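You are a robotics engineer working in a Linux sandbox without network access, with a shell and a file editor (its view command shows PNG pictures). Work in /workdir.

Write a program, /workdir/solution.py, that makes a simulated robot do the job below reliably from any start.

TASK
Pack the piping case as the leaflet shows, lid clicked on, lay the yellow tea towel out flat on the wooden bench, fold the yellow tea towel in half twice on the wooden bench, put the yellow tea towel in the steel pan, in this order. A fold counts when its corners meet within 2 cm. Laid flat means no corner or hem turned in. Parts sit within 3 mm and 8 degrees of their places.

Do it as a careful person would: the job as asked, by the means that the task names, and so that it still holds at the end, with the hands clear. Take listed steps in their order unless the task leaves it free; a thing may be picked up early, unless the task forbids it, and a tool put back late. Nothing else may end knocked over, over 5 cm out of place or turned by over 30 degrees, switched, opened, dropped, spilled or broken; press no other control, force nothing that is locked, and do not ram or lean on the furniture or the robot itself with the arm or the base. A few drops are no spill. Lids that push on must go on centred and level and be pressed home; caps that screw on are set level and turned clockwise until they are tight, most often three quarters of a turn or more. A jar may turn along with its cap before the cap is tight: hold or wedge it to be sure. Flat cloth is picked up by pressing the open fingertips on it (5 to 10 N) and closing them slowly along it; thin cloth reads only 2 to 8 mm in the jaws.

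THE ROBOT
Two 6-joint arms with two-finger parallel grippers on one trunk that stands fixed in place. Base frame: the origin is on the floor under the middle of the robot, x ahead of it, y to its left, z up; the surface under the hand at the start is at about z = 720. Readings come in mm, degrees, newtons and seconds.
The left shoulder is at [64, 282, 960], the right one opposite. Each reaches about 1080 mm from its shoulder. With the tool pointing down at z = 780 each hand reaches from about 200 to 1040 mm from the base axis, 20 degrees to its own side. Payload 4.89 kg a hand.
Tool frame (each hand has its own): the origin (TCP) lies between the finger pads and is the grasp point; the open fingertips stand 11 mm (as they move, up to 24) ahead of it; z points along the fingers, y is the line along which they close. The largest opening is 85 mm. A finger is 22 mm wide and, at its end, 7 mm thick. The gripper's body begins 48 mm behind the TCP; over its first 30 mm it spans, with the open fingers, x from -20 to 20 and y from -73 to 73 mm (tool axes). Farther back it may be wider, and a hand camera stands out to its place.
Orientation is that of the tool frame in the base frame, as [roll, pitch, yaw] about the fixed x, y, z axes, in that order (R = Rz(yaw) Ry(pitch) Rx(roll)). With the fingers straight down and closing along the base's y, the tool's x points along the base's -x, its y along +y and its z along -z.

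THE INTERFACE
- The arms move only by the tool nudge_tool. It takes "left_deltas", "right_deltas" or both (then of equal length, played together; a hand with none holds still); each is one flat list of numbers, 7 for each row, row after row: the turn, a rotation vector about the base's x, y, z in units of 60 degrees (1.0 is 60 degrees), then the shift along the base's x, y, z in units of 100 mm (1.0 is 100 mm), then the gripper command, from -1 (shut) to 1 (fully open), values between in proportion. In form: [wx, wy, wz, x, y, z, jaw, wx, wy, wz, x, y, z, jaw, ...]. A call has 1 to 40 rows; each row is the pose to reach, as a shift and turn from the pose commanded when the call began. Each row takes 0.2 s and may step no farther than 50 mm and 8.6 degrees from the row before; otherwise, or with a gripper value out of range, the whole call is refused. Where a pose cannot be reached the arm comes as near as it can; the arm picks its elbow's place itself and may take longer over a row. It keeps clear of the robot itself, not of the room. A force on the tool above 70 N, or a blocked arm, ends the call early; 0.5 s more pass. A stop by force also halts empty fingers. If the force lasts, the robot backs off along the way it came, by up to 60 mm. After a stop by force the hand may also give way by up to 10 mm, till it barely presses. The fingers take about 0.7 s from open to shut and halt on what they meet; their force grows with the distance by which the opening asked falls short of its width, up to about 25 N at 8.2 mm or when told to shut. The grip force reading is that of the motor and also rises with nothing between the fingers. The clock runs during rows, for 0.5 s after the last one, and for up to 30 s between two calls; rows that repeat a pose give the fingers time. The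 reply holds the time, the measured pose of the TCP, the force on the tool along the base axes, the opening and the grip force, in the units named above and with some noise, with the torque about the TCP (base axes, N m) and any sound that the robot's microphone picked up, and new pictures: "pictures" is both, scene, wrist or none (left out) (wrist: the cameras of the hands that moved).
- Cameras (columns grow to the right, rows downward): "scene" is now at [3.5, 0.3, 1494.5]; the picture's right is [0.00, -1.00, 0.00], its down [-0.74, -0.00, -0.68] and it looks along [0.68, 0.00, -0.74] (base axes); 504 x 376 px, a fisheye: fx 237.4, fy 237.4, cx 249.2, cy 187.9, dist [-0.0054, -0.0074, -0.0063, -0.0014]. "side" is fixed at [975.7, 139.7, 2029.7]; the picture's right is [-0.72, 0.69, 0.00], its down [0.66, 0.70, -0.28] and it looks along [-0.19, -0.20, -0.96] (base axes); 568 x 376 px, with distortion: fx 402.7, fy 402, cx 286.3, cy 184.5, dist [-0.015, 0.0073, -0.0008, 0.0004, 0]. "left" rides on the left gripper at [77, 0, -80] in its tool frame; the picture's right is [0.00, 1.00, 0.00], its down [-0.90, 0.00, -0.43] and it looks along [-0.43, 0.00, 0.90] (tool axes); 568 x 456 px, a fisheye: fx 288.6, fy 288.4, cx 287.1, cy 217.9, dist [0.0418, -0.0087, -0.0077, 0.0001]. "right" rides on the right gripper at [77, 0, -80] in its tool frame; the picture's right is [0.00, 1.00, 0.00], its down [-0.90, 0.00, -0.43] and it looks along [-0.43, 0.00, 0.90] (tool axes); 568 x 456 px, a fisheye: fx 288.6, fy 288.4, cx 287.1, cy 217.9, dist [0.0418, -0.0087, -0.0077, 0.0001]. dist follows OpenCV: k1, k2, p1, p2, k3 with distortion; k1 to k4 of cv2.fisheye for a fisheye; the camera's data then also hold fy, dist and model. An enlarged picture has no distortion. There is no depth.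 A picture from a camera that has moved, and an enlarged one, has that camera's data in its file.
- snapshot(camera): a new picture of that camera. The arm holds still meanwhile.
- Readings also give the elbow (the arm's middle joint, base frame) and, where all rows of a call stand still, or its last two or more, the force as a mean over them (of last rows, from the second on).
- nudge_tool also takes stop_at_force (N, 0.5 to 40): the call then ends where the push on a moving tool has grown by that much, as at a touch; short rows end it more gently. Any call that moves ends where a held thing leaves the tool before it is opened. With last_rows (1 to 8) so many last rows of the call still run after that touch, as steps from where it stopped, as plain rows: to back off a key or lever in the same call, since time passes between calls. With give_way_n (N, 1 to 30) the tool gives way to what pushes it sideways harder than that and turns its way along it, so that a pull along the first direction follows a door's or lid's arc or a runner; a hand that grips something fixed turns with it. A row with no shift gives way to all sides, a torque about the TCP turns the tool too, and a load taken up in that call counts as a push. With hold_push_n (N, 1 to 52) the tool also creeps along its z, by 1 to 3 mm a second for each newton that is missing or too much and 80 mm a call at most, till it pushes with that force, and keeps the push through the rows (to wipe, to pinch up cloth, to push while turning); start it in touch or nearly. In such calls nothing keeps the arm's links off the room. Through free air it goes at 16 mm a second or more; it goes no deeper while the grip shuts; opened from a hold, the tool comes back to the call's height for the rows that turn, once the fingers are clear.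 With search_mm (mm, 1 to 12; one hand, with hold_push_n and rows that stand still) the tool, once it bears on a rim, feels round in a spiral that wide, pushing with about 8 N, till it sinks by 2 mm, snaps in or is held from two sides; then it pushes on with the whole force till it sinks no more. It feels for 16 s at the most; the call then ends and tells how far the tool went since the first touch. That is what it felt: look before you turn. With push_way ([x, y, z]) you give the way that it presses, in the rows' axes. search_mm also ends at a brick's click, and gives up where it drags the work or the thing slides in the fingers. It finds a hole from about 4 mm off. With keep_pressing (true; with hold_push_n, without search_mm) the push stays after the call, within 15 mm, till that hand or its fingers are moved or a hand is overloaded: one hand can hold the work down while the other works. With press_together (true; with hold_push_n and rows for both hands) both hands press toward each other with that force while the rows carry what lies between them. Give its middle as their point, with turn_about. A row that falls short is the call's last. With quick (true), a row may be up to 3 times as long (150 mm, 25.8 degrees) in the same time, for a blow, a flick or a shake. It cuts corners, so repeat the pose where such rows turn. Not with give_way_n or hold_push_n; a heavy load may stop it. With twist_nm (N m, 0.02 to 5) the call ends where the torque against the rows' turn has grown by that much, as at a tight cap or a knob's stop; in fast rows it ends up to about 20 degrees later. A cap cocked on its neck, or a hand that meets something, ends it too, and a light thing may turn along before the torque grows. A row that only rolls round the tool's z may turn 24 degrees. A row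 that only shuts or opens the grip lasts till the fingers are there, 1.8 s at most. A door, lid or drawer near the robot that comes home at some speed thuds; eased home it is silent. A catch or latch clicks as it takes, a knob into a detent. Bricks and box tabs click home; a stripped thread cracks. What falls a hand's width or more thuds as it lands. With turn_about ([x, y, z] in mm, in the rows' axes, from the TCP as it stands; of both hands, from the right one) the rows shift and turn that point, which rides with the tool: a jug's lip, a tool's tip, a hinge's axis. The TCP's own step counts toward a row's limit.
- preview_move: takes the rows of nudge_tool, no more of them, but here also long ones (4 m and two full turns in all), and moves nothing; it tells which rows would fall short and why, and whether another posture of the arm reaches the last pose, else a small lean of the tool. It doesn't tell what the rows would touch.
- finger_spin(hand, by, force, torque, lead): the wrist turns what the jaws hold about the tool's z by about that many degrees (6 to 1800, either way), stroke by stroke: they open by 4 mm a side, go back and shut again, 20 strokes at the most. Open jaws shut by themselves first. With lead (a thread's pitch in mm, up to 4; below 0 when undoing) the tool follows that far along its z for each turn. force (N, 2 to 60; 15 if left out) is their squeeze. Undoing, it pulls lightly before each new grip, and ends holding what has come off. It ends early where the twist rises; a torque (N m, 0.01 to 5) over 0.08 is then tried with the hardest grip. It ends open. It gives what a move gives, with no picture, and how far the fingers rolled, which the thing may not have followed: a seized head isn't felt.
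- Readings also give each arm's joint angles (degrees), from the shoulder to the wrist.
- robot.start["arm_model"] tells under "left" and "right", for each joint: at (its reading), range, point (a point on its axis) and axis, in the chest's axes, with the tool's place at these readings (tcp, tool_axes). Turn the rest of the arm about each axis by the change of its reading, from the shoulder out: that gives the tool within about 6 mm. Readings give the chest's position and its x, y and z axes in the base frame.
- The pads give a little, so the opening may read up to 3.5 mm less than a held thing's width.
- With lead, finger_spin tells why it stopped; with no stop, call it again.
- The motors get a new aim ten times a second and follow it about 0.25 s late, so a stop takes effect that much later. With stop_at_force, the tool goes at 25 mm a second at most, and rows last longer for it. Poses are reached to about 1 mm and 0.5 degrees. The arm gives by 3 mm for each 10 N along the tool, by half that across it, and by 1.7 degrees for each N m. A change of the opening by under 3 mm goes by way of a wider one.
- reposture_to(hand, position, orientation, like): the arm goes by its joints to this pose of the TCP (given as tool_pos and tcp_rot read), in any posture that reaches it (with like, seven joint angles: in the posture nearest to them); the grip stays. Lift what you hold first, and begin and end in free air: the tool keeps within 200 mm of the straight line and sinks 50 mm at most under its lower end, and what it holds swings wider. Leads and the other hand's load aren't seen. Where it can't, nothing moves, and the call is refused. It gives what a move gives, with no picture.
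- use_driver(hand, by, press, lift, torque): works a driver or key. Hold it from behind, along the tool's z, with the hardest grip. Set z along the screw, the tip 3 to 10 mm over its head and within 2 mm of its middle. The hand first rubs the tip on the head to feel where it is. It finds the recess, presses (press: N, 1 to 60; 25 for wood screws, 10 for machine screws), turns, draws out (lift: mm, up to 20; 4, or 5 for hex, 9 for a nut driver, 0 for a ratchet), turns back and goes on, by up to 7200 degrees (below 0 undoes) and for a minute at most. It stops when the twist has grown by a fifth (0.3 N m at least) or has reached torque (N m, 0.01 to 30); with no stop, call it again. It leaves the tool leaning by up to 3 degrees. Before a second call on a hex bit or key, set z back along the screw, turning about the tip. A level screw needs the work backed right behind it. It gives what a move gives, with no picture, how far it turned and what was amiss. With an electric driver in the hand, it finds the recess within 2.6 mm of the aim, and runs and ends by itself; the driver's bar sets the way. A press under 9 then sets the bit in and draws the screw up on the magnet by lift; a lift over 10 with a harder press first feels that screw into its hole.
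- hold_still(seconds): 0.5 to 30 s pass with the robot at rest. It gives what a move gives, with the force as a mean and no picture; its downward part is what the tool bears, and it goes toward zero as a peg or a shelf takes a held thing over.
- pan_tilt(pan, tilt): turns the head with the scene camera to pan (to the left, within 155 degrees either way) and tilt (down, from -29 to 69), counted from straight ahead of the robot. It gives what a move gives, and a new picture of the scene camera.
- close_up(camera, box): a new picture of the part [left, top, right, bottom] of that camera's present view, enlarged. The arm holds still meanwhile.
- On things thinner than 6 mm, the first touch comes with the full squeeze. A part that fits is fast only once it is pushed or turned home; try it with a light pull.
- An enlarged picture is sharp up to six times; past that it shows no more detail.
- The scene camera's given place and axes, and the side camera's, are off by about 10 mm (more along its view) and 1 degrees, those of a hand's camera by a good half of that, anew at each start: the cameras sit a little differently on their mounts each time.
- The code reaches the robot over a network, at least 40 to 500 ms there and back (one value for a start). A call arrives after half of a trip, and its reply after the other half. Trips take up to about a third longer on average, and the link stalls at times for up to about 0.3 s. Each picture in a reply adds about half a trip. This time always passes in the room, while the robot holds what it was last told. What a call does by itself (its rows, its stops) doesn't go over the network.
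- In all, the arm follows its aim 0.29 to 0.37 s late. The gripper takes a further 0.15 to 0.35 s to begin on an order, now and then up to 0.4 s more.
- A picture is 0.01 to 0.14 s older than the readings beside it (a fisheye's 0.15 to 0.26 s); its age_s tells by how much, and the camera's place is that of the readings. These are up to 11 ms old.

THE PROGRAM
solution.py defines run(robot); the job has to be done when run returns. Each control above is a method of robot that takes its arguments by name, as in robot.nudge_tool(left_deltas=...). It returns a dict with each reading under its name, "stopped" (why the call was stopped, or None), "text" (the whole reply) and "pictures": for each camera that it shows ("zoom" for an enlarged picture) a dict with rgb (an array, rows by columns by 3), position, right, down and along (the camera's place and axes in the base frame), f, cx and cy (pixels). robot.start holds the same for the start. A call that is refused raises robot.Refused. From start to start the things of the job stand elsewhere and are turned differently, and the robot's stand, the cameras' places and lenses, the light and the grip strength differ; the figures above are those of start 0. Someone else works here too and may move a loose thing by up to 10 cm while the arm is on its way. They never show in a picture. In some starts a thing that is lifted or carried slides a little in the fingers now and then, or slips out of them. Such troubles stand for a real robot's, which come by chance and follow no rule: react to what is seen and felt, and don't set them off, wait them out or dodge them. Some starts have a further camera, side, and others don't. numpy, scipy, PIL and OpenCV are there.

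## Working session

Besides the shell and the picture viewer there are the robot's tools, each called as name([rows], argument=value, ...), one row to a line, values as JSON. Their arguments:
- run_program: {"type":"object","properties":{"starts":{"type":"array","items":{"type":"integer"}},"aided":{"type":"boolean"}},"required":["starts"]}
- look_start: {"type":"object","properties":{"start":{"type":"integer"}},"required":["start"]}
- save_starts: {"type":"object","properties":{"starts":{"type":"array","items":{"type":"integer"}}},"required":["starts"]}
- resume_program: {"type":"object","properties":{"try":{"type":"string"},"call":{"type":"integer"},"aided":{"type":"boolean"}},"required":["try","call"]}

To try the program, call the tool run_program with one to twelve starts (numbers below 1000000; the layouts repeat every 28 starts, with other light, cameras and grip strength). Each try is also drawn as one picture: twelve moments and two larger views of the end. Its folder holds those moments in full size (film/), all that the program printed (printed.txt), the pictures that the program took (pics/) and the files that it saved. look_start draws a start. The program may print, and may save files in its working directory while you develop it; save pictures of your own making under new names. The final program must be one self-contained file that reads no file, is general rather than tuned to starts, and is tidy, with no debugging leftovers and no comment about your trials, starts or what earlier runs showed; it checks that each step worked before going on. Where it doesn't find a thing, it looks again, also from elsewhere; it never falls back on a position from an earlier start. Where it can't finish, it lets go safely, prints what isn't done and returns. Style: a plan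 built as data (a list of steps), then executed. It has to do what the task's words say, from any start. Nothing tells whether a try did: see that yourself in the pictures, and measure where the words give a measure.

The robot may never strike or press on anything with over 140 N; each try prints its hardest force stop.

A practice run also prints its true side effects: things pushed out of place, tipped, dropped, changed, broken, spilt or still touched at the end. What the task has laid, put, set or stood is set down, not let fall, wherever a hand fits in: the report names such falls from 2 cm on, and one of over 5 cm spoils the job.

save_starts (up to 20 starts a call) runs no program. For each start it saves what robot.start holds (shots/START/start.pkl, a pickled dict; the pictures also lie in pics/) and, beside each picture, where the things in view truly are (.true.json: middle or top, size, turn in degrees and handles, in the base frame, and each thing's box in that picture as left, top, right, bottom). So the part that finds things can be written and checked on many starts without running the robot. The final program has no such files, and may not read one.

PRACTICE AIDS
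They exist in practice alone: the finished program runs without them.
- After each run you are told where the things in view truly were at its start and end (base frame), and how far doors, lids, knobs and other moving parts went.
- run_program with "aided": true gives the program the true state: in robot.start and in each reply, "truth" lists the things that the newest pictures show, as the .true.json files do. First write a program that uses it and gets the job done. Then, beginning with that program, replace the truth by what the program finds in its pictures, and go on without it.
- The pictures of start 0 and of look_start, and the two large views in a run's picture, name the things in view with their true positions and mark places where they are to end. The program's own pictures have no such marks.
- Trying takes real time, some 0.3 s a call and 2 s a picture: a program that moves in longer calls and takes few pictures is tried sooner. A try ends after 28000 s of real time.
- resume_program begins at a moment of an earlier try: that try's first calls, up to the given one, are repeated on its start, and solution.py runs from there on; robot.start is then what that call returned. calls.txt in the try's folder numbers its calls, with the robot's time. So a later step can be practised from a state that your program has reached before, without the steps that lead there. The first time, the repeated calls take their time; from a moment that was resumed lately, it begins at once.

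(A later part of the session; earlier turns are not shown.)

```bash
cd /workdir && cat src/k_towel.py
```

```text
# ---------------------------------------------------------------- the towel

LENGTH, WIDTH = 410.0, 311.0
PINCH_OPENING = 48.0
HEM_INSET = 38.0
EDGE_INSET = 22.0
DIAGONAL_SPAN = math.hypot(LENGTH - HEM_INSET - EDGE_INSET, WIDTH - HEM_INSET - EDGE_INSET)
FIRST_END = {"left": -1, "right": 1}


def hem_hangs(hem):
    return Hang.pairs(hem - 2 * EDGE_INSET, 90, LENGTH + WIDTH - hem - HEM_INSET - 20, loose=True)


def corner_hang(hand):
    return Hang({hand: (0.0, 45.0 * FIRST_END[hand])}, math.hypot(LENGTH, WIDTH) - 46)


def hem_pinch(point, yaw, end):
    """The pinch that raises a ridge along a hem, at a corner that points toward `yaw` and is the hem's left (1) or right (-1) end."""
    ridge = yaw + 45 * end
    return Aim(level_frame(point, ridge).to_base([-EDGE_INSET, end * HEM_INSET, -1]), ridge, PINCH_OPENING, True)


def corner_aim(cloth, corner, end):
    """The same, as near to the corner as both fingertips are on the cloth."""
    for deeper in range(0, 41, 4):
        aim = hem_pinch(corner.point - heading(corner.yaw) * deeper, corner.yaw, end)
        if cloth.plan_distance(aim.point + np.outer([-1, 1], heading(aim.yaw + 90)) * (PINCH_OPENING / 2 + 3)).max() < -3:
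            break
    return aim


def fold_pinches(frame, width):
    """The stations at which two hands can pinch the two ends of a fold that runs along the frame's y."""
    return [hang.station(frame, PINCH_OPENING, True) for hang in Hang.pairs(width - 2 * EDGE_INSET, 90, 0.0)]


def side_lengths(corners):
    return np.linalg.norm(corners - np.roll(corners, -1, 0), axis=1)


def long_side_first(corners):
    sides = side_lengths(corners)
    return np.roll(corners, int(sides[::2].sum() < sides[1::2].sum()), 0)


def pulls_to_rectangle(corners):
    """For each corner, the way to where the other three would have it if the towel lay flat."""
    model = np.array([0, LENGTH, LENGTH + WIDTH * 1j, WIDTH * 1j])
    seen, pulls = corners[:, 0] + corners[:, 1] * 1j, []
    for k in range(4):
        others, ideal = np.delete(seen, k), np.delete(model, k)
        turned = np.vdot(ideal - ideal.mean(), others - others.mean())
        pulls.append(others.mean() + (model[k] - ideal.mean()) * turned / abs(turned) - seen[k])
    return np.column_stack([np.real(pulls), np.imag(pulls), np.zeros(4)])


class Spreader:
    """Lays the towel out flat.

    Hung from one corner and drawn out, it shows the opposite corner; laid down from these two, it shows the other two.
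    Laid down from the ends of a hem it comes out nearly flat, and the waves that are left are pulled out by the corners.
    """

    SPEED = 36.0

    def __init__(self, hands):
        self.hands, self.scene = hands, hands.scene
        self.taken = self.last_lay = None
        self.was_flat = False

    # ---- where it can be laid

    def hem_schemes(self, hem):
        """The ways to lay it from the ends of a hem of this length: wholly on the free bench, where it can be folded,
        or, as a step on the way, with at least the half that trails there."""
        hands, depth, schemes = self.hands, LENGTH + WIDTH - hem, []
        for frame, cost in hands.placements(self.taken, (0, depth, hem), (0, depth, hem), 7.5, 45):
            run_in = hands.run_in_over_edge(frame, hem)
            lay = Lay(frame, 2 * cost + (0 if run_in else 30), run_in or 30.0, 7.0, bool(run_in), hem_leads=True)
            sequels = fold_pinches(lay.at(depth / 2, turned=90 * (hem == LENGTH)), WIDTH)
            schemes += [Scheme(0.0, {}, hang, lay, sequels) for hang in hem_hangs(hem)]
        surcharge = 400 if self.last_lay and self.last_lay.height > 10 else 130
        for frame, cost in hands.placements(self.taken, (-25, 0.65 * depth, hem - 30), (-25, 0.65 * depth, hem), 22.5, 70):
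            run_in = hands.run_in_over_edge(frame, hem)
            lay = Lay(frame, cost + surcharge, run_in or 45.0, 20.0, bool(run_in), hem_leads=True)
            schemes += [Scheme(0.0, {}, hang, lay, []) for hang in hem_hangs(hem)]
        return hands.planner.rank(schemes)

    def schemes_for_hem(self, schemes, right, left, holder=None):
        """These schemes for the hem between two corners, or between a corner and the aim of a hand that holds on."""
        outward, found = bearing(left.point - right.point) - 90, []
        corners = {end: corner for end, corner in ((-1, right), (1, left)) if isinstance(corner, Corner)}
        aims = {end: corner_aim(self.hands.cloth, corner, end) for end, corner in corners.items()}
        for scheme in schemes:
            pinches = {hand: aims[np.sign(side)] for hand, (side, _) in scheme.hang.holds.items() if np.sign(side) in aims}
            swing = abs(wrap(bearing(scheme.lay.frame.r[:, 0]) - outward))
            if swing < 125 and holder not in pinches:
                found.append(replace(scheme, cost=0.2 * swing + 30 * sum(corner.flaw for corner in corners.values()), pinches=pinches))
        return found

    def drawing_schemes(self, hand):
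        """The ways to draw it out from one corner so that the other hand can take the corner that trails."""
        schemes, hang = [], corner_hang(hand)
        for frame, cost in self.hands.placements(self.taken, (-115, 190, 170), (-115, 330, 230), 30, 110):
            lay = Lay(frame, cost, 95.0, 130.0)
            trailing = hem_pinch(frame.p, bearing(-frame.r[:, 0]), FIRST_END[other(hand)])
            aslant = abs(wrap(bearing(frame.r[:, 0]) - self.scene.bench.yaw - (90 if hand == "left" else -90)))
            if aslant < 125:
                schemes.append(Scheme(0.25 * aslant, {}, hang, lay, [{**lay.stations(hang)[-1], other(hand): trailing}]))
        return schemes

    def diagonal_schemes(self):
        """The ways to lay it from two opposite corners so that, with one of them still held, the other hand can take another."""
        schemes, (holder,), hang = [], self.hands.holding, Hang.pairs(DIAGONAL_SPAN, 45, 232.0, loose=True)[0]
        for frame, cost in self.hands.placements(self.taken, (-40, 130, 300), (-40, 200, 420), 15, 80):
            run_in, aslant = self.hands.run_in_over_edge(frame, 140), abs(wrap(bearing(frame.r[:, 0]) - self.scene.bench.yaw))
            for height in (45.0, 120.0) if aslant < 65 else ():
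                lay = Lay(frame, cost + 0.15 * height + (0 if run_in else 40), run_in + 25 if run_in else 70.0, height, bool(run_in))
                apex = hem_pinch(lay.at(0, -70 * FIRST_END[holder]).p, bearing(-frame.r[:, 0]), -FIRST_END[holder])
                schemes.append(Scheme(0.0, {}, hang, lay, [{holder: lay.stations(hang)[-1][holder], other(holder): apex}]))
        return schemes

    # ---- the passes

    def carry(self, schemes, middle, spares=()):
        scheme = self.hands.lift([replace(scheme, at_corners=True) for scheme in schemes], middle, self.SPEED, spares)
        self.hands.lay(scheme, self.SPEED)
        return scheme

    def lift_by_corner(self, cloth, schemes, height):
        """Lifts the towel by the corner that looks best; `schemes` holds those of each hand."""
        corners = sorted(cloth.corners(), key=lambda corner: 10 * min(corner.flaw, 4) - 0.12 * dist(corner.point, cloth.middle))
        log('CORNERS',[(np.round(c.point[:2]).astype(int).tolist(),round(c.yaw),round(c.flaw,1)) for c in corners])
        schemes = {hand: self.hands.planner.rank(schemes(hand))[:20] for hand in HANDS}
        for corner in corners:
            with contextlib.suppress(Unreachable):
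                return self.hands.lift([replace(scheme, pinches={hand: corner_aim(cloth, corner, FIRST_END[hand])}, at_corners=True)
                                        for hand in HANDS for scheme in schemes[hand]], at_height(cloth.middle, self.scene.floor + height), self.SPEED)
        raise Unreachable("no corner of the towel is within reach")

    def lay_by_diagonal(self, drawn):
        """Takes the end that trails in the free hand and lays the towel down from both."""
        hands, (holder,) = self.hands, self.hands.holding
        cloth = hands.watch(drawn.lay.at(30).p)
        corners = [corner for corner in cloth.corners() if heading(corner.yaw) @ drawn.lay.frame.r[:, 0] < 0.2]
        log('ENDS',[(np.round(drawn.lay.frame.to_local(c.point)[:2]).astype(int).tolist(),round(c.flaw,1)) for c in corners])
        if not corners:
            raise Missed("the towel's trailing end is not in sight")
        aim = corner_aim(cloth, max(corners, key=lambda corner: dist(corner.point, hands.rig.fingertips(holder))), FIRST_END[other(holder)])
        middle = at_height((aim.point + hands.rig.fingertips(holder)) / 2, self.scene.floor + 230)
        return self.carry([replace(scheme, pinches={other(holder): aim}) for scheme in self.diagonal_schemes()], middle)

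    def lay_by_next_corner(self, laid):
        """After a diagonal lay, with one hand holding on: the other takes the corner of the upper flap, and they lay the towel down."""
        hands, (holder,) = self.hands, self.hands.holding
        held, cloth = Aim.of(hands.rig.pose(holder), hands.holding[holder]), hands.watch(laid.lay.at(50).p)
        corners = [corner for corner in cloth.corners() if dist(corner.point, laid.lay.frame.p) < 190 and corner.flaw < 3
                   and heading(corner.yaw) @ laid.lay.frame.r[:, 0] < -0.4]
        log('NEXT',holder,[(np.round(laid.lay.frame.to_local(c.point)[:2]).astype(int).tolist(),round(c.flaw,1),round(dist(c.point,held.point)),round(1000*cloth.edge_on_top(c),1)) for c in corners])
        schemes = functools.cache(self.hem_schemes)
        for corner in sorted(corners, key=cloth.edge_on_top, reverse=True):
            likely, unlikely = sorted((WIDTH, LENGTH), key=lambda hem: abs(hem - 62 - dist(corner.point, held.point)))
            with contextlib.suppress(Unreachable):
                return self.carry(self.schemes_for_hem(schemes(likely), *(corner, held)[::FIRST_END[holder]], holder),
                                  at_height((corner.point + held.point) / 2, self.scene.floor + 280), schemes(unlikely))
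        return None

    def open_out(self, cloth):
        hands, drawn = self.hands, self.lift_by_corner(cloth, self.drawing_schemes, 300.0)
        hands.lay(drawn, self.SPEED)
        for shortfall in (12, 12, 30, 60):
            (first,) = hands.holding
            laid = self.lay_by_diagonal(drawn)
            opposite = laid.hang.span > DIAGONAL_SPAN - shortfall
            hands.release([other(first) if opposite else first])
            scheme = opposite and self.lay_by_next_corner(laid)
            if scheme:
                return scheme
            drawn = self.carry(self.drawing_schemes(*hands.holding), at_height(laid.lay.at(150).p, self.scene.floor + 330))
        raise Missed("the hands do not find the ends of a hem")

    def lay_by_hem(self, cloth):
        """Lays the towel down from the ends of one of its hems; None if it shows none that the hands can take."""
        corners = [corner for corner in cloth.corners() if corner.flaw < 2.0 and self.scene.on_bench(4)(corner.point)]
        log('HEMS',[(np.round(c.point[:2]).astype(int).tolist(),round(c.yaw),round(c.flaw,1)) for c in cloth.corners()])
        laying, schemes = functools.cache(self.hem_schemes), []
        for (right, left), hem in itertools.product(itertools.permutations(corners, 2), (WIDTH, LENGTH)):
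            outward, missing = bearing(left.point - right.point) - 90, hem - dist(right.point, left.point)
            if -15 < missing < 55 and max(abs(wrap(right.yaw - outward + 45)), abs(wrap(left.yaw - outward - 45))) < 28 \
                    and np.abs(cloth.plan_distance(np.linspace(right.point, left.point, 9))).max() < 30:
                schemes += [replace(scheme, cost=scheme.cost + 3 * max(abs(missing) - 8, 0)) for scheme in self.schemes_for_hem(laying(hem), right, left)]
        with contextlib.suppress(Unreachable):
            return schemes and self.carry(schemes, at_height(cloth.middle, self.scene.floor + 230), laying(LENGTH) + laying(WIDTH))
        return None

    def pull_flat(self, cloth):
        """Pulls the waves out of a towel that lies nearly flat; tells whether it lies flat on the free bench then."""
        records = []
        while True:
            frame = long_side_first(cloth.quadrangle())
            ways = [unit(unit(frame[k] - frame[k - 1]) + unit(frame[k] - frame[k - 3])) for k in range(4)]
            corners = np.array([cloth.outline[np.argmax(cloth.outline @ way)] + 5 * way for way in ways])
            pulls, rim = pulls_to_rectangle(corners), np.vstack([np.linspace(a, b, 16) for a, b in zip(frame, np.roll(frame, -1, 0))])
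            needs = [np.linalg.norm(pull) if pull @ way > -0.3 * np.linalg.norm(pull) else 0.0 for pull, way in zip(pulls, ways)]
            records.append(sum(needs))
            blunt, wavy, room = cloth.plan_distance(frame).max(), np.abs(cloth.plan_distance(rim)).max(), self.taken.plan_distance(rim).min()
            log('FLAT?',np.round(side_lengths(corners)),'needs',np.round(needs),'blunt',round(blunt),'wavy',round(wavy),'area',round(cloth.area/LENGTH/WIDTH,3),'room',round(room),round(cloth.sure.mean(),3))
            if cloth.area < 0.74 * LENGTH * WIDTH or blunt > 32 or max(needs) > 75 or room < -8:
                return False
            stalled = len(records) > 12 or min(records[-3:]) > min(records[:-3], default=np.inf) - 3
            if max(needs) < 8 or stalled:
                return max(needs) < 14 and blunt < 14 and wavy < 16 and cloth.area > 0.955 * LENGTH * WIDTH
            k = int(np.argmax(needs))
            try:
                self.hands.drag(at_height(corners[k] - ways[k] * 30, self.scene.floor + 1), pulls[k] + unit(pulls[k]) * 1.5)
            except Unreachable:
                records += records[-1:] * 3
            cloth = self.hands.watch()

    def let_go(self):
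        """Lays down what the hands still hold."""
        hands, rig = self.hands, self.hands.rig
        for hand in sorted(hands.holding, key=rig.width):
            down = rig.fingertips(hand)[2] < self.scene.floor + 50 and self.scene.on_bench(40)(rig.fingertips(hand))
            if len(hands.holding) == 1 and not down and rig.width(hand) > HELD_WIDTH:
                with contextlib.suppress(Failed):
                    lays = [Lay(frame, cost, 0.0, 20.0, heaped=230.0)
                            for frame, cost in hands.placements(self.scene.taken(), (-70, 200, 150), (-110, 260, 240), 30, 110)]
                    self.carry([Scheme(0.0, {}, corner_hang(hand), lay, []) for lay in lays], rig.fingertips(hand) + UP * 30)
            hands.release([hand])

    def uncover(self):
        """Lifts the towel, looks for tips where it lay, and lays it down clear of all tips."""
        scene, cloth = self.scene, self.hands.watch()
        places = [level_frame(cloth.middle + heading(yaw) * 230 + UP * 60, yaw) for yaw in range(0, 360, 30)]
        lays = [Lay(frame, 0.0, 0.0, 300.0, heaped=100.0) for frame in places if scene.bench.plan_distance(frame.p) < -40
                and min(scene.things[name].plan_distance(frame.p) for name in ("leaflet", "lid")) > 110]
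        try:
            self.lift_by_corner(cloth, lambda hand: [Scheme(0.0, {}, corner_hang(hand), lay, []) for lay in lays], 520.0)
            view = self.hands.rig.look_at(cloth.middle, 380.0, [hand for hand in HANDS if hand not in self.hands.holding])
            if view:
                known = dict(scene.things)
                scene.find_towel([view])
                scene.find_tips([view])
                scene.things.update(known)
        finally:
            self.let_go()
        self.hands.watch(scene.bench.pose.to_base([-110, 0, 0]))

    def lay_flat(self):
        """If an earlier call has ended with the towel flat, it is laid down anew even if it still is."""
        place, anew, self.last_lay = None, self.was_flat, None
        for _ in range(12):
            try:
                cloth, self.taken = self.hands.watch(place), self.scene.taken()
                if not anew and self.pull_flat(cloth):
                    self.was_flat = True
                    return
                scheme, anew = self.lay_by_hem(self.hands.cloth) or self.open_out(self.hands.cloth), False
                self.hands.release(HANDS, scheme.lay.frame.r[:, 0])
                self.last_lay, place = scheme.lay, scheme.lay.at(scheme.hang.drop / 2 + 20).p
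            except (Missed, Dropped, Blocked) as trouble:
                log('TROUBLE',repr(trouble))
                self.let_go()
                place = None
        raise Failed("the towel does not lie flat")


class Folder:
    """Folds the towel by lifting it along its middle and laying it down again, and takes it to the pan."""

    HALF, QUARTER = LENGTH / 2 - 2, WIDTH / 2 - 3
    GATHER_OPENING = 64.0

    def __init__(self, hands):
        self.hands, self.scene = hands, hands.scene
        self.hems_side = self.corners_side = None

    def fold_schemes(self, cloth, lays, bias):
        """The ways to fold the towel across its longer sides; `lays` pairs each lay with its sequels. The half that will lie on top
        is taken `bias` mm short, as it gains as much in the laying. Loose layers are pinched farther from their edge."""
        corners, layered, schemes = long_side_first(cloth.quadrangle()), self.hems_side is not None, []
        ends = np.array([corners[:2].mean(0), corners[2:].mean(0)])
        ends += [way * (EDGE_INSET + 10 * (layered and way @ self.hems_side < 0)) for way in map(unit, ends[::-1] - ends)]
        drop = side_lengths(corners)[::2].sum() / 4 - 2
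        for yaw in bearing(ends[0] - ends[1]) + np.array([90, -90]):
            frame = level_frame(ends.mean(0) - heading(yaw) * bias - UP, yaw)
            for hang, (lay, sequels) in itertools.product(Hang.pairs(dist(*ends), 90, drop), lays):
                swing = abs(wrap(bearing(lay.frame.r[:, 0]) - yaw))
                pinches = {hand: replace(aim, thickness=3.2) if layered and (aim.point - frame.p) @ self.hems_side > 0 else aim
                           for hand, aim in hang.station(frame, PINCH_OPENING, True).items()}
                if swing < 130:
                    schemes.append(Scheme(0.25 * swing + 0.04 * dist(lay.frame.p, frame.p), pinches, hang, lay, sequels))
        return schemes, ends.mean(0) + UP * (drop + 25)

    def lift(self, schemes_for, speed):
        """Takes the towel up; if it has been moved since it was watched, it is watched again."""
        for _ in range(2):
            with contextlib.suppress(Displaced):
                return self.hands.lift(*schemes_for(self.hands.cloth), speed)
            self.hands.watch()
        return self.hands.lift(*schemes_for(self.hands.cloth), speed)

    def fold(self, lays, bias, speed):
        scheme = self.lift(lambda cloth: self.fold_schemes(cloth, lays, bias), speed)
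        self.hands.lay(scheme, speed)
        self.hands.release(HANDS)
        return scheme

    def check_fold(self, place, halved, across):
        """Layers that do not meet make the outline longer by half of what they miss, and wider by all of it."""
        corners = self.hands.watch(place).quadrangle()
        sides = np.sort(side_lengths(corners))
        log('FOLD?',np.round(sides),np.round(self.hands.cloth.plan_distance(corners),1))
        if np.hypot(2 * np.abs(sides[:2] - halved).max(), np.abs(sides[2:] - across).max()) > 200:
            raise Missed("the towel's corners do not meet")

    def fold_once(self):
        hands, lays, self.hems_side = self.hands, [], None
        for frame, cost in hands.placements(self.scene.taken(), (-16, self.HALF + 8, WIDTH + 8), (-30, self.HALF + 15, WIDTH + 30), 15, 70):
            lay = Lay(frame, cost, 14.0, 6.0)
            lays.append((lay, fold_pinches(lay.at(self.HALF / 2, turned=90), self.HALF - 10)))
        lay = self.fold(lays, 0.0, 26.0).lay
        self.hems_side = -lay.frame.r[:, 0]
        self.check_fold(lay.at(self.HALF / 2).p, self.HALF, WIDTH)

    def fold_twice(self):
        hands, lays = self.hands, []
        carriers = [hand for hand in HANDS if np.isfinite(hands.planner.estimate([{hand: Aim(self.scene.things["pan"].pose.p, 0.0)}]))]
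        for frame, cost in hands.placements(self.scene.taken(), (-8, self.QUARTER + 8, self.HALF + 50), (0, self.QUARTER + 30, self.HALF + 110), 15, 50):
            run_in = hands.run_in_over_edge(frame, self.HALF)
            cost += 0.5 * abs(wrap(bearing(frame.r[:, 0]) - self.scene.bench.yaw)) if run_in else 220
            lay = Lay(frame, cost, run_in or 25.0, 11.0, bool(run_in))
            lays.append((lay, [{hand: Aim(lay.at(30).p, bearing(frame.r[:, 0]), self.GATHER_OPENING, True)} for hand in carriers]))
        scheme = self.fold(lays, 5.0, 18.0)
        with_hems = max(HANDS, key=lambda hand: hands.pinched[hand] @ self.hems_side)
        self.corners_side = scheme.lay.frame.r @ [-1, np.sign(scheme.hang.holds[with_hems][0]), 0]
        self.check_fold(scheme.lay.at(self.QUARTER / 2).p, self.QUARTER, self.HALF)

    def pan_schemes(self, cloth):
        """The ways to take all layers beside the towel's four corners, and to lay it in the pan with that end ahead."""
        corners, pan, schemes = cloth.quadrangle(), self.scene.things["pan"], []
        free, *neighbours = np.roll(corners, -int(np.argmax(corners @ self.corners_side)), 0)[[0, 1, 3]]
        short, long = sorted((corner - free for corner in neighbours), key=np.linalg.norm)
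        inward = np.cross(UP, unit(short)) * np.sign(np.cross(short, long)[2])
        aim = Aim(free + unit(short) * 30 + inward * (self.GATHER_OPENING / 2 - 9), bearing(-short), self.GATHER_OPENING, True, inward, 6.0)
        far, middle = free + short + long, free + (short + long) / 2
        ahead = aim.point + inward * (self.GATHER_OPENING / 2 - 6) - far
        for hand, yaw in itertools.product(HANDS, pan.yaw + np.array([90, -90])):
            turned = turn(UP, yaw - bearing(long))
            frame = level_frame(at_height(pan.pose.p + turned @ (far - middle), self.scene.floor + 4), bearing(turned @ ahead))
            hang = Hang({hand: (0.0, wrap(aim.yaw - bearing(ahead)))}, np.linalg.norm(ahead))
            schemes.append(Scheme(0.1 * abs(wrap(yaw - bearing(long))), {hand: aim}, hang, Lay(frame, 0.0, 5.0, 12.0), []))
        return schemes, middle + UP * 255

    def put_in_pan(self):
        hands, scene = self.hands, self.scene
        view = hands.rig.look_at(scene.things["pan"].pose.p, 400.0)
        if not (view and scene.find_pan([view])) and not scene.find_pan(scene.overview()):
            raise Failed("the pan is not in sight")
        hands.lay(self.lift(self.pan_schemes, 20.0), 18.0)
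        hands.release(list(hands.holding))
        cloth = hands.watch(at_height(scene.things["pan"].pose.p, scene.floor))
        log('PAN?',np.round(scene.things["pan"].pose.to_local(cloth.quadrangle())[:,:2]).tolist())
        if scene.things["pan"].plan_distance(cloth.outline).max() > 10:
            raise Missed("the towel is not wholly in the pan")
```

```bash
cd /workdir && cat src/f_outline.py src/z_plan.py && cat exp/rec.py exp/full.py dev/sum.sh dev/watch.py && diff /tmp/src024/k_towel.py src/k_towel.py
```

```text
# ---------------------------------------------------------------- the outline of cloth

def yellow_cloth(view):
    red, green, blue = cv2.split(view.rgb.astype(np.float32))
    return ramp((2 * green - red - blue) / (green + 25), 0.16, 0.32) * ramp(abs(view.hue - 52), 26, 20)


def shading(view):
    return np.log(view.rgb.mean(2).astype(np.float32) + 10)


def creases(view):
    return np.hypot(*np.gradient(cv2.GaussianBlur(shading(view), (0, 0), 1.0)))


def largest_part(mask):
    count, labels, stats, _ = cv2.connectedComponentsWithStats(mask.astype(np.uint8))
    return labels == 1 + np.argmax(stats[1:, cv2.CC_STAT_AREA]) if count > 1 else np.zeros(mask.shape, bool)


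def fitted_line(points):
    """A point on the line that fits these points best, and its direction from the first toward the last."""
    vx, vy, x, y = cv2.fitLine(points[:, :2].astype(np.float32), cv2.DIST_HUBER, 1.0, 0.01, 0.001)[:, 0]
    way = np.array([vx, vy, 0.0])
    return np.array([x, y, points[0, 2]]), way * (1 if way @ (points[-1] - points[0]) >= 0 else -1)


def crossing(first, second):
    (a, u), (b, v) = first, second
    return a + u * np.cross(b - a, v)[2] / (np.cross(u, v)[2] or 1e-9)


class Region:
    """A part of the bench's level: each pixel of the sheet holds its signed distance from the part's outline."""

    def __init__(self, sheet, mask):
        mask = mask.astype(np.uint8)
        self.sheet = sheet
        self.gaps = (cv2.distanceTransform(1 - mask, cv2.DIST_L2, 5) - cv2.distanceTransform(mask, cv2.DIST_L2, 5)) * sheet.scale

    def plan_distance(self, points):
        pixels = self.sheet.to_pixels(points)
        inside = np.clip(np.round(pixels), 0, np.array(self.gaps.shape[::-1]) - 1).astype(int)
        return self.gaps[inside[..., 1], inside[..., 0]] + np.linalg.norm(pixels - inside, axis=-1) * self.sheet.scale


@dataclass
class Corner:
    """A point that sticks out of an outline toward `yaw`; its flaw is under 1 for a smooth right angle with straight sides."""

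    point: np.ndarray
    yaw: float
    flaw: float


class Cloth(Region):
    """Cloth on the bench. Its outline runs counterclockwise in even steps; it is `sure` where it is seen from both sides."""

    STEP = 2.0

    def __init__(self, sheet, mask, seen, views):
        super().__init__(sheet, mask)
        self.views = views
        contour = max(cv2.findContours(mask.astype(np.uint8), cv2.RETR_EXTERNAL, cv2.CHAIN_APPROX_NONE)[0], key=len)[:, 0]
        points = ndimage.gaussian_filter1d(sheet.to_base(contour), 1.0, axis=0, mode="wrap")
        points = points[::1 if np.cross(points, np.roll(points, -1, 0))[:, 2].sum() > 0 else -1]
        marks = np.cumsum(np.linalg.norm(points - np.roll(points, 1, 0), axis=1))
        points = np.column_stack([np.interp(np.arange(0, marks[-1], self.STEP), marks, axis, period=marks[-1]) for axis in points.T])
        outward = np.cross(np.roll(points, -2, 0) - np.roll(points, 2, 0), UP)
        self.outline = points + outward / np.maximum(np.linalg.norm(outward, axis=1, keepdims=True), 1e-9) * sheet.scale / 2
        self.sure = Region(sheet, ~np.pad(seen[1:-1, 1:-1], 1)).plan_distance(self.outline) > 3 * sheet.scale
        self.area = mask.sum() * sheet.scale ** 2
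        self.middle = sheet.to_base(np.argwhere(mask).mean(0)[::-1])

    @staticmethod
    def find(views, sheet):
        values, seen = merged(views, sheet, yellow_cloth)
        mask = ndimage.binary_fill_holes(cv2.morphologyEx((values > 0.5).astype(np.uint8), cv2.MORPH_CLOSE, np.ones((3, 3))))
        mask = largest_part(cv2.morphologyEx(mask.astype(np.uint8), cv2.MORPH_OPEN, np.ones((3, 3))))
        return Cloth(sheet, mask, seen, views) if mask.sum() * sheet.scale ** 2 > 2000 else None

    def distance(self, points):
        aside, above = self.plan_distance(points), points[..., 2] - self.sheet.frame.p[2]
        return np.maximum(np.maximum(aside, 0.9 * aside + 0.4 * (above - 10)), above - 70)

    def corners(self):
        back, ahead = self.outline - np.roll(self.outline, 14, 0), np.roll(self.outline, -14, 0) - self.outline
        turning = np.degrees(np.arctan2(np.cross(back, ahead)[:, 2], np.sum(back * ahead, 1)))
        found = []
        for k in np.flatnonzero((turning > 40) & (turning == ndimage.maximum_filter1d(turning, 29, mode="wrap"))):
            near = (k + np.arange(-25, 26)) % len(self.outline)
            sides = self.outline[near[:22]], self.outline[near[-22:]]
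            lines = [fitted_line(side) for side in sides]
            angle = wrap(bearing(lines[1][1]) - bearing(lines[0][1]))
            bent = max(np.abs(np.cross(way, side - point)[:, 2]).max() for side, (point, way) in zip(sides, lines))
            blunt = np.linalg.norm(self.outline[near] - crossing(*lines), axis=1).min()
            flaw, yaw = np.linalg.norm([(angle - 90) / 18, bent / 4.5, blunt / 9]), bearing(lines[0][1] - lines[1][1])
            point = crossing(*lines) if flaw < 1.2 else self.outline[k]
            if self.sure[near[15:-15]].all():
                found.append(Corner(point, yaw, math.hypot(flaw, max(self.roughness(point - heading(yaw) * 45) - 1, 0))))
        return found

    def roughness(self, point, radius=36.0):
        """How creased the cloth is round a point: about 1 where it lies smooth."""
        sheet = Sheet.around(point, (2 * radius,) * 2, 2.0)
        values, seen = merged(self.views, sheet, creases)
        inside = seen & (self.plan_distance(sheet.points()) < -6) & (np.linalg.norm(sheet.points() - point, axis=-1) < radius)
        return values[inside].mean() / 0.0055 if inside.any() else 4.0

    def edge_on_top(self, corner):
        """How plainly one of a corner's edges runs on over other cloth, as that of an upper layer does."""
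        strengths = [0.0]
        for view, side, skew in itertools.product(self.views[-1:], (-135, 135), np.arange(-6, 6.1, 1.5)):
            frame = level_frame(corner.point, corner.yaw + side + skew)
            points = frame.to_base(np.dstack([*np.meshgrid(np.arange(-9, 9.1, 0.5), np.arange(30, 230, 1.0))[::-1], np.zeros((200, 37))]))
            rows = np.flatnonzero(((self.plan_distance(points) < -3) & view.sees(points)).all(1))[:45]
            if len(rows) > 20:
                profile = np.median(np.diff(view.sample(shading(view), view.project(points[rows])), axis=1), 0)
                strengths.append(np.abs(ndimage.gaussian_filter1d(profile, 1.0) - ndimage.gaussian_filter1d(profile, 5.0))[5:-5].max())
        return max(strengths)

    def quadrangle(self):
        """The corners, counterclockwise, of the four straight sides that fit the outline best."""
        corners = np.array([at_height(xy, self.middle[2]) for xy in cv2.boxPoints(cv2.minAreaRect(self.outline[:, :2].astype(np.float32)))])
        corners = corners[np.argsort([bearing(corner - corners.mean(0)) for corner in corners])]
        lines = []
        for a, b in zip(corners, np.roll(corners, -1, 0)):
            along, inward = level_frame(a, bearing(b - a)).to_local(self.outline)[:, :2].T
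            side = (abs(along / dist(a, b) - 0.5) < 0.42) & (inward < 35)
            lines.append(fitted_line(self.outline[side][np.argsort(along[side])]) if side.sum() > 5 else (a, unit(b - a)))
        return np.array([crossing(lines[k - 1], lines[k]) for k in range(4)])

    def shift_to(self, newer, around, radius):
        """How far the outline round a point has moved in a newer sight of it; None if it is no longer like itself."""
        points = newer.outline[newer.sure & (np.linalg.norm(newer.outline - around, axis=1) < radius)][::2]
        if len(points) < 12:
            return None
        shifts = np.dstack([*np.meshgrid(*[np.arange(-36.0, 37.0, 2.0)] * 2), np.zeros((37, 37))]).reshape(-1, 3)
        misses = np.minimum(np.abs(self.plan_distance(points - shifts[:, None])), 12)
        best = np.argmin(misses.mean(1) + 0.04 * np.linalg.norm(shifts, axis=1))
        log('  shift',shifts[best],round(misses[best].mean(),1),round(np.mean(misses[best] < 7),2),len(points))
        return shifts[best] if np.mean(misses[best] < 7) > 0.4 else None
# ---------------------------------------------------------------- the plan

@dataclass
class Step:
    """One step of the job. If it fails, the plan goes on from the step named `again_from`, or ends if there is none."""

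    name: str
    action: object
    again_from: str = None


def build_plan(rig, scene, spreader):
    packer, folder = Packer(rig, scene, spreader.uncover), Folder(spreader.hands)
    lay_flat = "lay the towel out flat"
    return [
        Step("find the things of the job", scene.survey),
        *(Step(f"put the {colour} tip on its peg", functools.partial(packer.pack_tip, colour)) for colour in COLOURS),
        Step("click the lid on", Closer(rig, scene).close),
        Step(lay_flat, spreader.lay_flat),
        Step("fold the towel in half", folder.fold_once, again_from=lay_flat),
        Step("fold the towel in half again", folder.fold_twice, again_from=lay_flat),
        Step("put the towel in the pan", folder.put_in_pan, again_from=lay_flat),
    ]


def execute(plan, let_go, restarts=4):
    """Runs the steps in their order; returns those that are not done."""
    names, index = [step.name for step in plan], 0
    while index < len(plan):
        step = plan[index]
        log('=====',step.name)
        try:
            step.action()
            index += 1
        except Failed as trouble:
            print(f"Could not {step.name}: {trouble}.")
            log('FAILED',repr(trouble))
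            with contextlib.suppress(Failed):
                let_go()
            if step.again_from is None or restarts == 0:
                break
            index, restarts = names.index(step.again_from), restarts - 1
    return names[index:]


def run(robot):
    rig = Rig(robot)
    scene = Scene(rig)
    spreader = Spreader(ClothHands(rig, scene))
    left_undone = execute(build_plan(rig, scene, spreader), spreader.let_go)
    for hand in HANDS * 2:
        with contextlib.suppress(Failed):
            rig.park(hand)
    print("Not done: " + "; ".join(left_undone) + "." if left_undone else "The job is done.")

# ======== development only: logs every call, keeps readings beside pictures
import json as _json
_LOG=[]
def log(*a):
    if not _LOG: _LOG.append(open('log.txt','a'))
    print(*a,file=_LOG[0],flush=True)
def _js(o): return o.tolist() if hasattr(o,'tolist') else str(o)
class Rec:
    def __init__(s,robot):
        s._r=robot; s.start=robot.start; s.Refused=robot.Refused; s.truth={}; s.n=0; s.tag=''; s.last=robot.start; s.t0=time.time()
        s._take(robot.start); s.f=open('shots.jsonl','a')
    def _take(s,r):
        tr=r.get('truth')
        if tr:
            for t in (tr['things'] if isinstance(tr,dict) else tr): s.truth[t['name']]=t
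        if 'left_tool_pos' in r: s.last=r
    def __getattr__(s,name):
        def call(**kw):
            t=time.time(); r=getattr(s._r,name)(**kw); s._take(r)
            if name!='preview_move': s.n+=1
            hands=[h for h in HANDS if h+'_deltas' in kw]
            odd=[f'{k}:{str(v)[:90]}' for k,v in r.items() if not k.startswith(('left_','right_','left joints','right joints','chest','head','stopped')) and k not in('text','pictures','time','truth')]
            log(f"#{s.n} t{r.get('time',0):.0f} r{time.time()-s.t0:.0f} {name[:5]}",kw.get('camera',''),*[f"{h[0]}{len(kw[h+'_deltas'])//7} {r[h+'_tool_pos']} F{r.get(h+'_mean force',r[h+'_ft_force'])} w{r[h+'_gripper_width']} g{r[h+'_finger_force']}" for h in hands],(r.get('stopped') or '')[:60],*odd)
            for cam,p in (r.get('pictures') or {}).items():
                print(_json.dumps(dict(n=s.n,cam=cam,camera=kw.get('camera',cam),tag=s.tag,pic={k:v for k,v in p.items() if k!='rgb'},reading={k:v for k,v in s.last.items() if k.startswith(('left_','right_'))},truth=s.truth),default=_js),file=s.f,flush=True)
            return r
        return call
import os,re
START=int(re.search(r'start(\d+)',os.getcwd()).group(1)) if 'start' in os.getcwd() else 0
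VARIANT=0
CAP=2300
class TimeUp(BaseException): pass
def tlog(robot,what):
    t=robot.truth.get('yellow tea towel')
    if t:
        C=np.array(t['own_corners']); D=cdist(C,C)
        log('TRUTH',what,'open',t['lies_open'],'top',t['top_z'],'corners',C.astype(int).tolist(),'d01,32,03,12,02,13',np.round([D[0,1],D[3,2],D[0,3],D[1,2],D[0,2],D[1,3]]).astype(int).tolist())
_run=run
def run(robot):
    import traceback
    robot=Rec(robot); ow=ClothHands.watch; ol=Rig.look; log('VARIANT',VARIANT,os.getcwd())
    def watch(self,place=None):
        robot.tag='watch'; c=ow(self,place); tlog(robot,'watch'); robot.tag=''; return c
    def look(self,camera):
        if time.time()-robot.t0>CAP: raise TimeUp()
        return ol(self,camera)
    ClothHands.watch=watch; Rig.look=look
    try: _run(robot)
    except TimeUp: log('TIMEUP'); print('TIMEUP')
    except Exception: log(traceback.format_exc()); print('CRASH')
_exec=execute
def execute(plan,let_go,restarts=4):
    left=_exec(plan,let_go,restarts)
    return left[:1]+_exec(plan[-4:],let_go,restarts) if 4<len(left)<len(plan) else left
#!/bin/bash
# usage: sum.sh RUN start... : short story of the towel part
r=$1; shift
for s in "$@"; do echo "#### $s"; awk '/lay the towel out flat/{f=1} f' runs/${r}_start$s/log.txt | python3 -c "
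import sys,re
t=0;out=[]
for l in sys.stdin:
    l=l.rstrip()
    m=re.match(r'#(\d+) t(\d+)',l)
    if m:
        n=m[1]
        if int(m[2]): t=m[2]
        if 'stopped' in l and 'force on the tool changed' not in l: out.append('!'+l[-130:])
        continue
    if l.startswith('TRUTH'):
        m=re.search(r'open (\S+) top (\d+).*13 (.*)',l); T=f'#{n} t{t} o{m[1]} z{m[2]} '+m[3].replace(',',''); out.append(T); continue
    if l.startswith('FLAT?'):
        m=re.search(r'needs (\[.*?\]) blunt (\d+) wavy (\d+) area (\S+) room (\S+)',l); out[-1]+=' F'+re.sub(r'[ .]+',' ',m[1])+f' b{m[2]} w{m[3]} a{m[4]} r{m[5]}'; continue
    if l.startswith('SCHEME'):
        m=re.search(r'SCHEME (\d+) (\{.*?\}) (\[.*?\]) (.*) \{',l); out.append('  S'+m[1]+' '+''.join(x[0] for x in re.findall(r'left|right',m[2]))+' '+re.sub(r'[ .]+',' ',m[3])+' '+m[4]); continue
    if l.startswith('  span'): out[-1]+=' span'+l.split()[1]; continue
    if l.startswith('  PINCH'): out[-1]+=' p'+l.split()[3]+'*'*int(l.split()[2]); continue
    if l.startswith(('NEXT','ENDS')): out[-1]+=' '+re.sub(r'np.float\d+|[(),]','',l); continue
    if l.startswith(('CASE MOVED','  box','  plan','CORNERS','HEMS','  shift')): continue
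    out.append(l[:170])
print('\n'.join(out))
"; done
"""python dev/watch.py RUN:n,n,n ... : top-down views of the watch pictures at (or just before) these calls, with true corners"""
import sys
def log(*a): pass
exec(open('/workdir/dev/lib.py').read())
ims=[]; labs=[]
for arg in sys.argv[1:]:
    run,ns=arg.split(':'); rig=mkrig(run); S=list(shots(run))
    for n in map(int,ns.split(',')):
        d=[d for d in S if d['n']<=n][-1]; v=mkview(rig,d); t=d['truth'].get('yellow tea towel')
        c=np.mean(t['own_corners'],0) if t else v.on_level(v.centre,722)
        sh=Sheet(Pose(at_height(c,722),np.array([[0,-1,0],[-1,0,0],[0,0,-1.]])),(520,520),1.7)
        im,seen=v.flatten(sh); g=im.astype(np.float32); y=g[...,1]; hp=y-cv2.GaussianBlur(y,(0,0),9); im=np.clip(g*0.85+2.0*cv2.GaussianBlur(hp,(0,0),0.8)[...,None],0,255).astype(np.uint8)
        for k,q in enumerate(t['own_corners'] if t else []):
            p=tuple(int(x) for x in sh.to_pixels(v.cast(np.array(q),722))); cv2.circle(im,p,2,(255,0,0),-1); cv2.putText(im,str(k),(p[0]+3,p[1]-3),0,0.45,(0,0,255),1)
        ims.append(im); labs.append(f"{run[9:]} {d['n']} {t['lies_open'] if t else ''}")
show(ims[:25],5,labs[:25])
3,4c3
< LENGTH, WIDTH = 403.0, 305.0
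< DIAGONAL = math.hypot(LENGTH, WIDTH)
---
> LENGTH, WIDTH = 410.0, 311.0
6,7c5
< CORNER_DEPTH = 37.0
< HEM_INSET = 37.0
---
> HEM_INSET = 38.0
8a7,8
> DIAGONAL_SPAN = math.hypot(LENGTH - HEM_INSET - EDGE_INSET, WIDTH - HEM_INSET - EDGE_INSET)
> FIRST_END = {"left": -1, "right": 1}
12c12
<     return Hang.pairs(hem - 2 * HEM_INSET, 45, LENGTH + WIDTH - hem - HEM_INSET, loose=True)
---
>     return Hang.pairs(hem - 2 * EDGE_INSET, 90, LENGTH + WIDTH - hem - HEM_INSET - 20, loose=True)
16c16
<     return Hang({hand: (0.0, 0.0)}, DIAGONAL - CORNER_DEPTH)
---
>     return Hang({hand: (0.0, 45.0 * FIRST_END[hand])}, math.hypot(LENGTH, WIDTH) - 46)
19,23c19,29
< def corner_aim(cloth, corner):
<     """The pinch across a corner, as near to its tip as both fingertips are on the cloth."""
<     for depth in np.arange(CORNER_DEPTH, 76, 4):
<         fingers = level_frame(corner.point, corner.yaw).to_base([(-depth, side * (PINCH_OPENING / 2 + 3), 0) for side in (-1, 1)])
<         if cloth.plan_distance(fingers).max() < -2:
---
> def hem_pinch(point, yaw, end):
>     """The pinch that raises a ridge along a hem, at a corner that points toward `yaw` and is the hem's left (1) or right (-1) end."""
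>     ridge = yaw + 45 * end
>     return Aim(level_frame(point, ridge).to_base([-EDGE_INSET, end * HEM_INSET, -1]), ridge, PINCH_OPENING, True)
> 
> 
> def corner_aim(cloth, corner, end):
>     """The same, as near to the corner as both fingertips are on the cloth."""
>     for deeper in range(0, 41, 4):
>         aim = hem_pinch(corner.point - heading(corner.yaw) * deeper, corner.yaw, end)
>         if cloth.plan_distance(aim.point + np.outer([-1, 1], heading(aim.yaw + 90)) * (PINCH_OPENING / 2 + 3)).max() < -3:
25c31
<     return Aim(corner.point - heading(corner.yaw) * depth - UP, corner.yaw, PINCH_OPENING, True)
---
>     return aim
75c81
<             lay = Lay(frame, 2 * cost + (0 if run_in else 30), run_in or 30.0, 7.0, bool(run_in))
---
>             lay = Lay(frame, 2 * cost + (0 if run_in else 30), run_in or 30.0, 7.0, bool(run_in), hem_leads=True)
79c85
<         for frame, cost in hands.placements(self.taken, (-25, 0.6 * depth, hem - 30), (-25, 0.6 * depth, hem), 22.5, 70):
---
>         for frame, cost in hands.placements(self.taken, (-25, 0.65 * depth, hem - 30), (-25, 0.65 * depth, hem), 22.5, 70):
81c87
<             lay = Lay(frame, cost + surcharge, run_in or 45.0, 20.0, bool(run_in))
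---
>             lay = Lay(frame, cost + surcharge, run_in or 45.0, 20.0, bool(run_in), hem_leads=True)
86c92
<         """These schemes for the hem between two corners, or between a corner and the fingertips of a hand that holds on."""
---
>         """These schemes for the hem between two corners, or between a corner and the aim of a hand that holds on."""
87a94,95
>         corners = {end: corner for end, corner in ((-1, right), (1, left)) if isinstance(corner, Corner)}
>         aims = {end: corner_aim(self.hands.cloth, corner, end) for end, corner in corners.items()}
89c97
<             ends = {hand: left if side > 0 else right for hand, (side, _) in scheme.hang.holds.items()}
---
>             pinches = {hand: aims[np.sign(side)] for hand, (side, _) in scheme.hang.holds.items() if np.sign(side) in aims}
91,93c99,100
<             if swing < 125 and (holder is None or isinstance(ends.pop(holder), Aim)):
<                 found.append(replace(scheme, cost=0.2 * swing + 30 * sum(corner.flaw for corner in ends.values()),
<                                      pinches={hand: corner_aim(self.hands.cloth, corner) for hand, corner in ends.items()}))
---
>             if swing < 125 and holder not in pinches:
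>                 found.append(replace(scheme, cost=0.2 * swing + 30 * sum(corner.flaw for corner in corners.values()), pinches=pinches))
101c108
<             trailing = Aim(lay.at(CORNER_DEPTH).p, bearing(-frame.r[:, 0]), PINCH_OPENING, True)
---
>             trailing = hem_pinch(frame.p, bearing(-frame.r[:, 0]), FIRST_END[other(hand)])
109,117c116,122
<         schemes, (holder,) = [], self.hands.holding
<         for frame, cost in self.hands.placements(self.taken, (-14, 110, 300), (-14, 200, 420), 30, 80):
<             run_in = self.hands.run_in_over_edge(frame, 140)
<             outward = abs(wrap(bearing(-frame.r[:, 0]) - self.scene.bench.yaw))
<             cost += (0 if run_in else 40) if VARIANT else 0.6 * outward
<             for height, hang in itertools.product((45.0, 120.0), Hang.pairs(DIAGONAL - 2 * CORNER_DEPTH, 90, 232.0, loose=True)):
<                 lay = Lay(frame, cost + 0.15 * height, run_in + 25 if run_in else 70.0, height, bool(run_in))
<                 aim = Aim(lay.at(CORNER_DEPTH, np.sign(hang.holds[holder][0]) * 74).p, bearing(-frame.r[:, 0]), PINCH_OPENING, True)
<                 schemes.append(Scheme(0.0, {}, hang, lay, [{holder: lay.stations(hang)[-1][holder], other(holder): aim}]))
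---
>         schemes, (holder,), hang = [], self.hands.holding, Hang.pairs(DIAGONAL_SPAN, 45, 232.0, loose=True)[0]
>         for frame, cost in self.hands.placements(self.taken, (-40, 130, 300), (-40, 200, 420), 15, 80):
>             run_in, aslant = self.hands.run_in_over_edge(frame, 140), abs(wrap(bearing(frame.r[:, 0]) - self.scene.bench.yaw))
>             for height in (45.0, 120.0) if aslant < 65 else ():
>                 lay = Lay(frame, cost + 0.15 * height + (0 if run_in else 40), run_in + 25 if run_in else 70.0, height, bool(run_in))
>                 apex = hem_pinch(lay.at(0, -70 * FIRST_END[holder]).p, bearing(-frame.r[:, 0]), -FIRST_END[holder])
>                 schemes.append(Scheme(0.0, {}, hang, lay, [{holder: lay.stations(hang)[-1][holder], other(holder): apex}]))
134,135c139,140
<                 return self.hands.lift([replace(scheme, pinches={hand: corner_aim(cloth, corner)}, at_corners=True) for hand in HANDS
<                                         for scheme in schemes[hand]], at_height(cloth.middle, self.scene.floor + height), self.SPEED)
---
>                 return self.hands.lift([replace(scheme, pinches={hand: corner_aim(cloth, corner, FIRST_END[hand])}, at_corners=True)
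>                                         for hand in HANDS for scheme in schemes[hand]], at_height(cloth.middle, self.scene.floor + height), self.SPEED)
146c151
<         aim = corner_aim(cloth, max(corners, key=lambda corner: dist(corner.point, hands.rig.fingertips(holder))))
---
>         aim = corner_aim(cloth, max(corners, key=lambda corner: dist(corner.point, hands.rig.fingertips(holder))), FIRST_END[other(holder)])
150,153c155,157
<     def lay_by_next_corner(self, laid, holder):
<         """After a diagonal lay: one hand holds on, the other takes the corner of the upper flap, and they lay the towel down."""
<         hands = self.hands
<         hands.release([other(holder)])
---
>     def lay_by_next_corner(self, laid):
>         """After a diagonal lay, with one hand holding on: the other takes the corner of the upper flap, and they lay the towel down."""
>         hands, (holder,) = self.hands, self.hands.holding
158,161c162,164
<         schemes = {hem: self.hem_schemes(hem) for hem in (WIDTH, LENGTH)}
<         for corner in sorted(corners, key=lambda corner: corner.flaw - 500 * min(cloth.edge_on_top(corner), 0.006)):
<             hems = sorted(schemes, key=lambda hem: abs(hem - 32 - dist(corner.point, held.point)))
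<             ends = (corner, held) if laid.hang.holds[holder][0] < 0 else (held, corner)
---
>         schemes = functools.cache(self.hem_schemes)
>         for corner in sorted(corners, key=cloth.edge_on_top, reverse=True):
>             likely, unlikely = sorted((WIDTH, LENGTH), key=lambda hem: abs(hem - 62 - dist(corner.point, held.point)))
163,165c166,168
<                 return self.carry(self.schemes_for_hem(schemes[hems[0]], *ends, holder),
<                                   at_height((corner.point + held.point) / 2, self.scene.floor + 280), schemes[hems[1]])
<         raise Missed("no further corner of the towel is to be had")
---
>                 return self.carry(self.schemes_for_hem(schemes(likely), *(corner, held)[::FIRST_END[holder]], holder),
>                                   at_height((corner.point + held.point) / 2, self.scene.floor + 280), schemes(unlikely))
>         return None
170c173
<         for _ in range(2):
---
>         for shortfall in (12, 12, 30, 60):
173,177c176,182
<             if laid.hang.span > DIAGONAL - 2 * CORNER_DEPTH - 60:
<                 return self.lay_by_next_corner(laid, first)
<             hands.release([first])
<             drawn = self.carry(self.drawing_schemes(other(first)), at_height(laid.lay.at(150).p, self.scene.floor + 330))
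<         raise Missed("the hands do not find opposite corners of the towel")
---
>             opposite = laid.hang.span > DIAGONAL_SPAN - shortfall
>             hands.release([other(first) if opposite else first])
>             scheme = opposite and self.lay_by_next_corner(laid)
>             if scheme:
>                 return scheme
>             drawn = self.carry(self.drawing_schemes(*hands.holding), at_height(laid.lay.at(150).p, self.scene.floor + 330))
>         raise Missed("the hands do not find the ends of a hem")
186c191
<             if -15 < missing < 50 and max(abs(wrap(right.yaw - outward + 45)), abs(wrap(left.yaw - outward - 45))) < 28 \
---
>             if -15 < missing < 55 and max(abs(wrap(right.yaw - outward + 45)), abs(wrap(left.yaw - outward - 45))) < 28 \
188c193
<                 schemes += [replace(scheme, cost=scheme.cost + 1.5 * abs(missing)) for scheme in self.schemes_for_hem(laying(hem), right, left)]
---
>                 schemes += [replace(scheme, cost=scheme.cost + 3 * max(abs(missing) - 8, 0)) for scheme in self.schemes_for_hem(laying(hem), right, left)]
199c204
<             corners = np.array([cloth.outline[np.argmax(cloth.outline @ way)] + 1.5 * way for way in ways])
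---
>             corners = np.array([cloth.outline[np.argmax(cloth.outline @ way)] + 5 * way for way in ways])
205c210
<             if cloth.area < 0.76 * LENGTH * WIDTH or blunt > 32 or max(needs) > 75 or room < -8:
---
>             if cloth.area < 0.74 * LENGTH * WIDTH or blunt > 32 or max(needs) > 75 or room < -8:
208,209c213,214
<             if max(needs) < 6 or stalled:
<                 return max(needs) < 11 and blunt < 8 and wavy < 13
---
>             if max(needs) < 8 or stalled:
>                 return max(needs) < 14 and blunt < 14 and wavy < 16 and cloth.area > 0.955 * LENGTH * WIDTH
212c217
<                 self.hands.drag(at_height(corners[k] - ways[k] * 27, self.scene.floor + 1), pulls[k] + unit(pulls[k]) * 1.5)
---
>                 self.hands.drag(at_height(corners[k] - ways[k] * 30, self.scene.floor + 1), pulls[k] + unit(pulls[k]) * 1.5)
221,222c226,227
<             high = rig.fingertips(hand)[2] > self.scene.floor + 45
<             if len(hands.holding) == 1 and high and rig.width(hand) > HELD_WIDTH:
---
>             down = rig.fingertips(hand)[2] < self.scene.floor + 50 and self.scene.on_bench(40)(rig.fingertips(hand))
>             if len(hands.holding) == 1 and not down and rig.width(hand) > HELD_WIDTH:
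257c262
<                 self.hands.release(HANDS, smoothing=True)
---
>                 self.hands.release(HANDS, scheme.lay.frame.r[:, 0])
287c292
<                 pinches = {hand: replace(aim, thickness=3.2 if layered else HELD_WIDTH)
---
>                 pinches = {hand: replace(aim, thickness=3.2) if layered and (aim.point - frame.p) @ self.hems_side > 0 else aim
```

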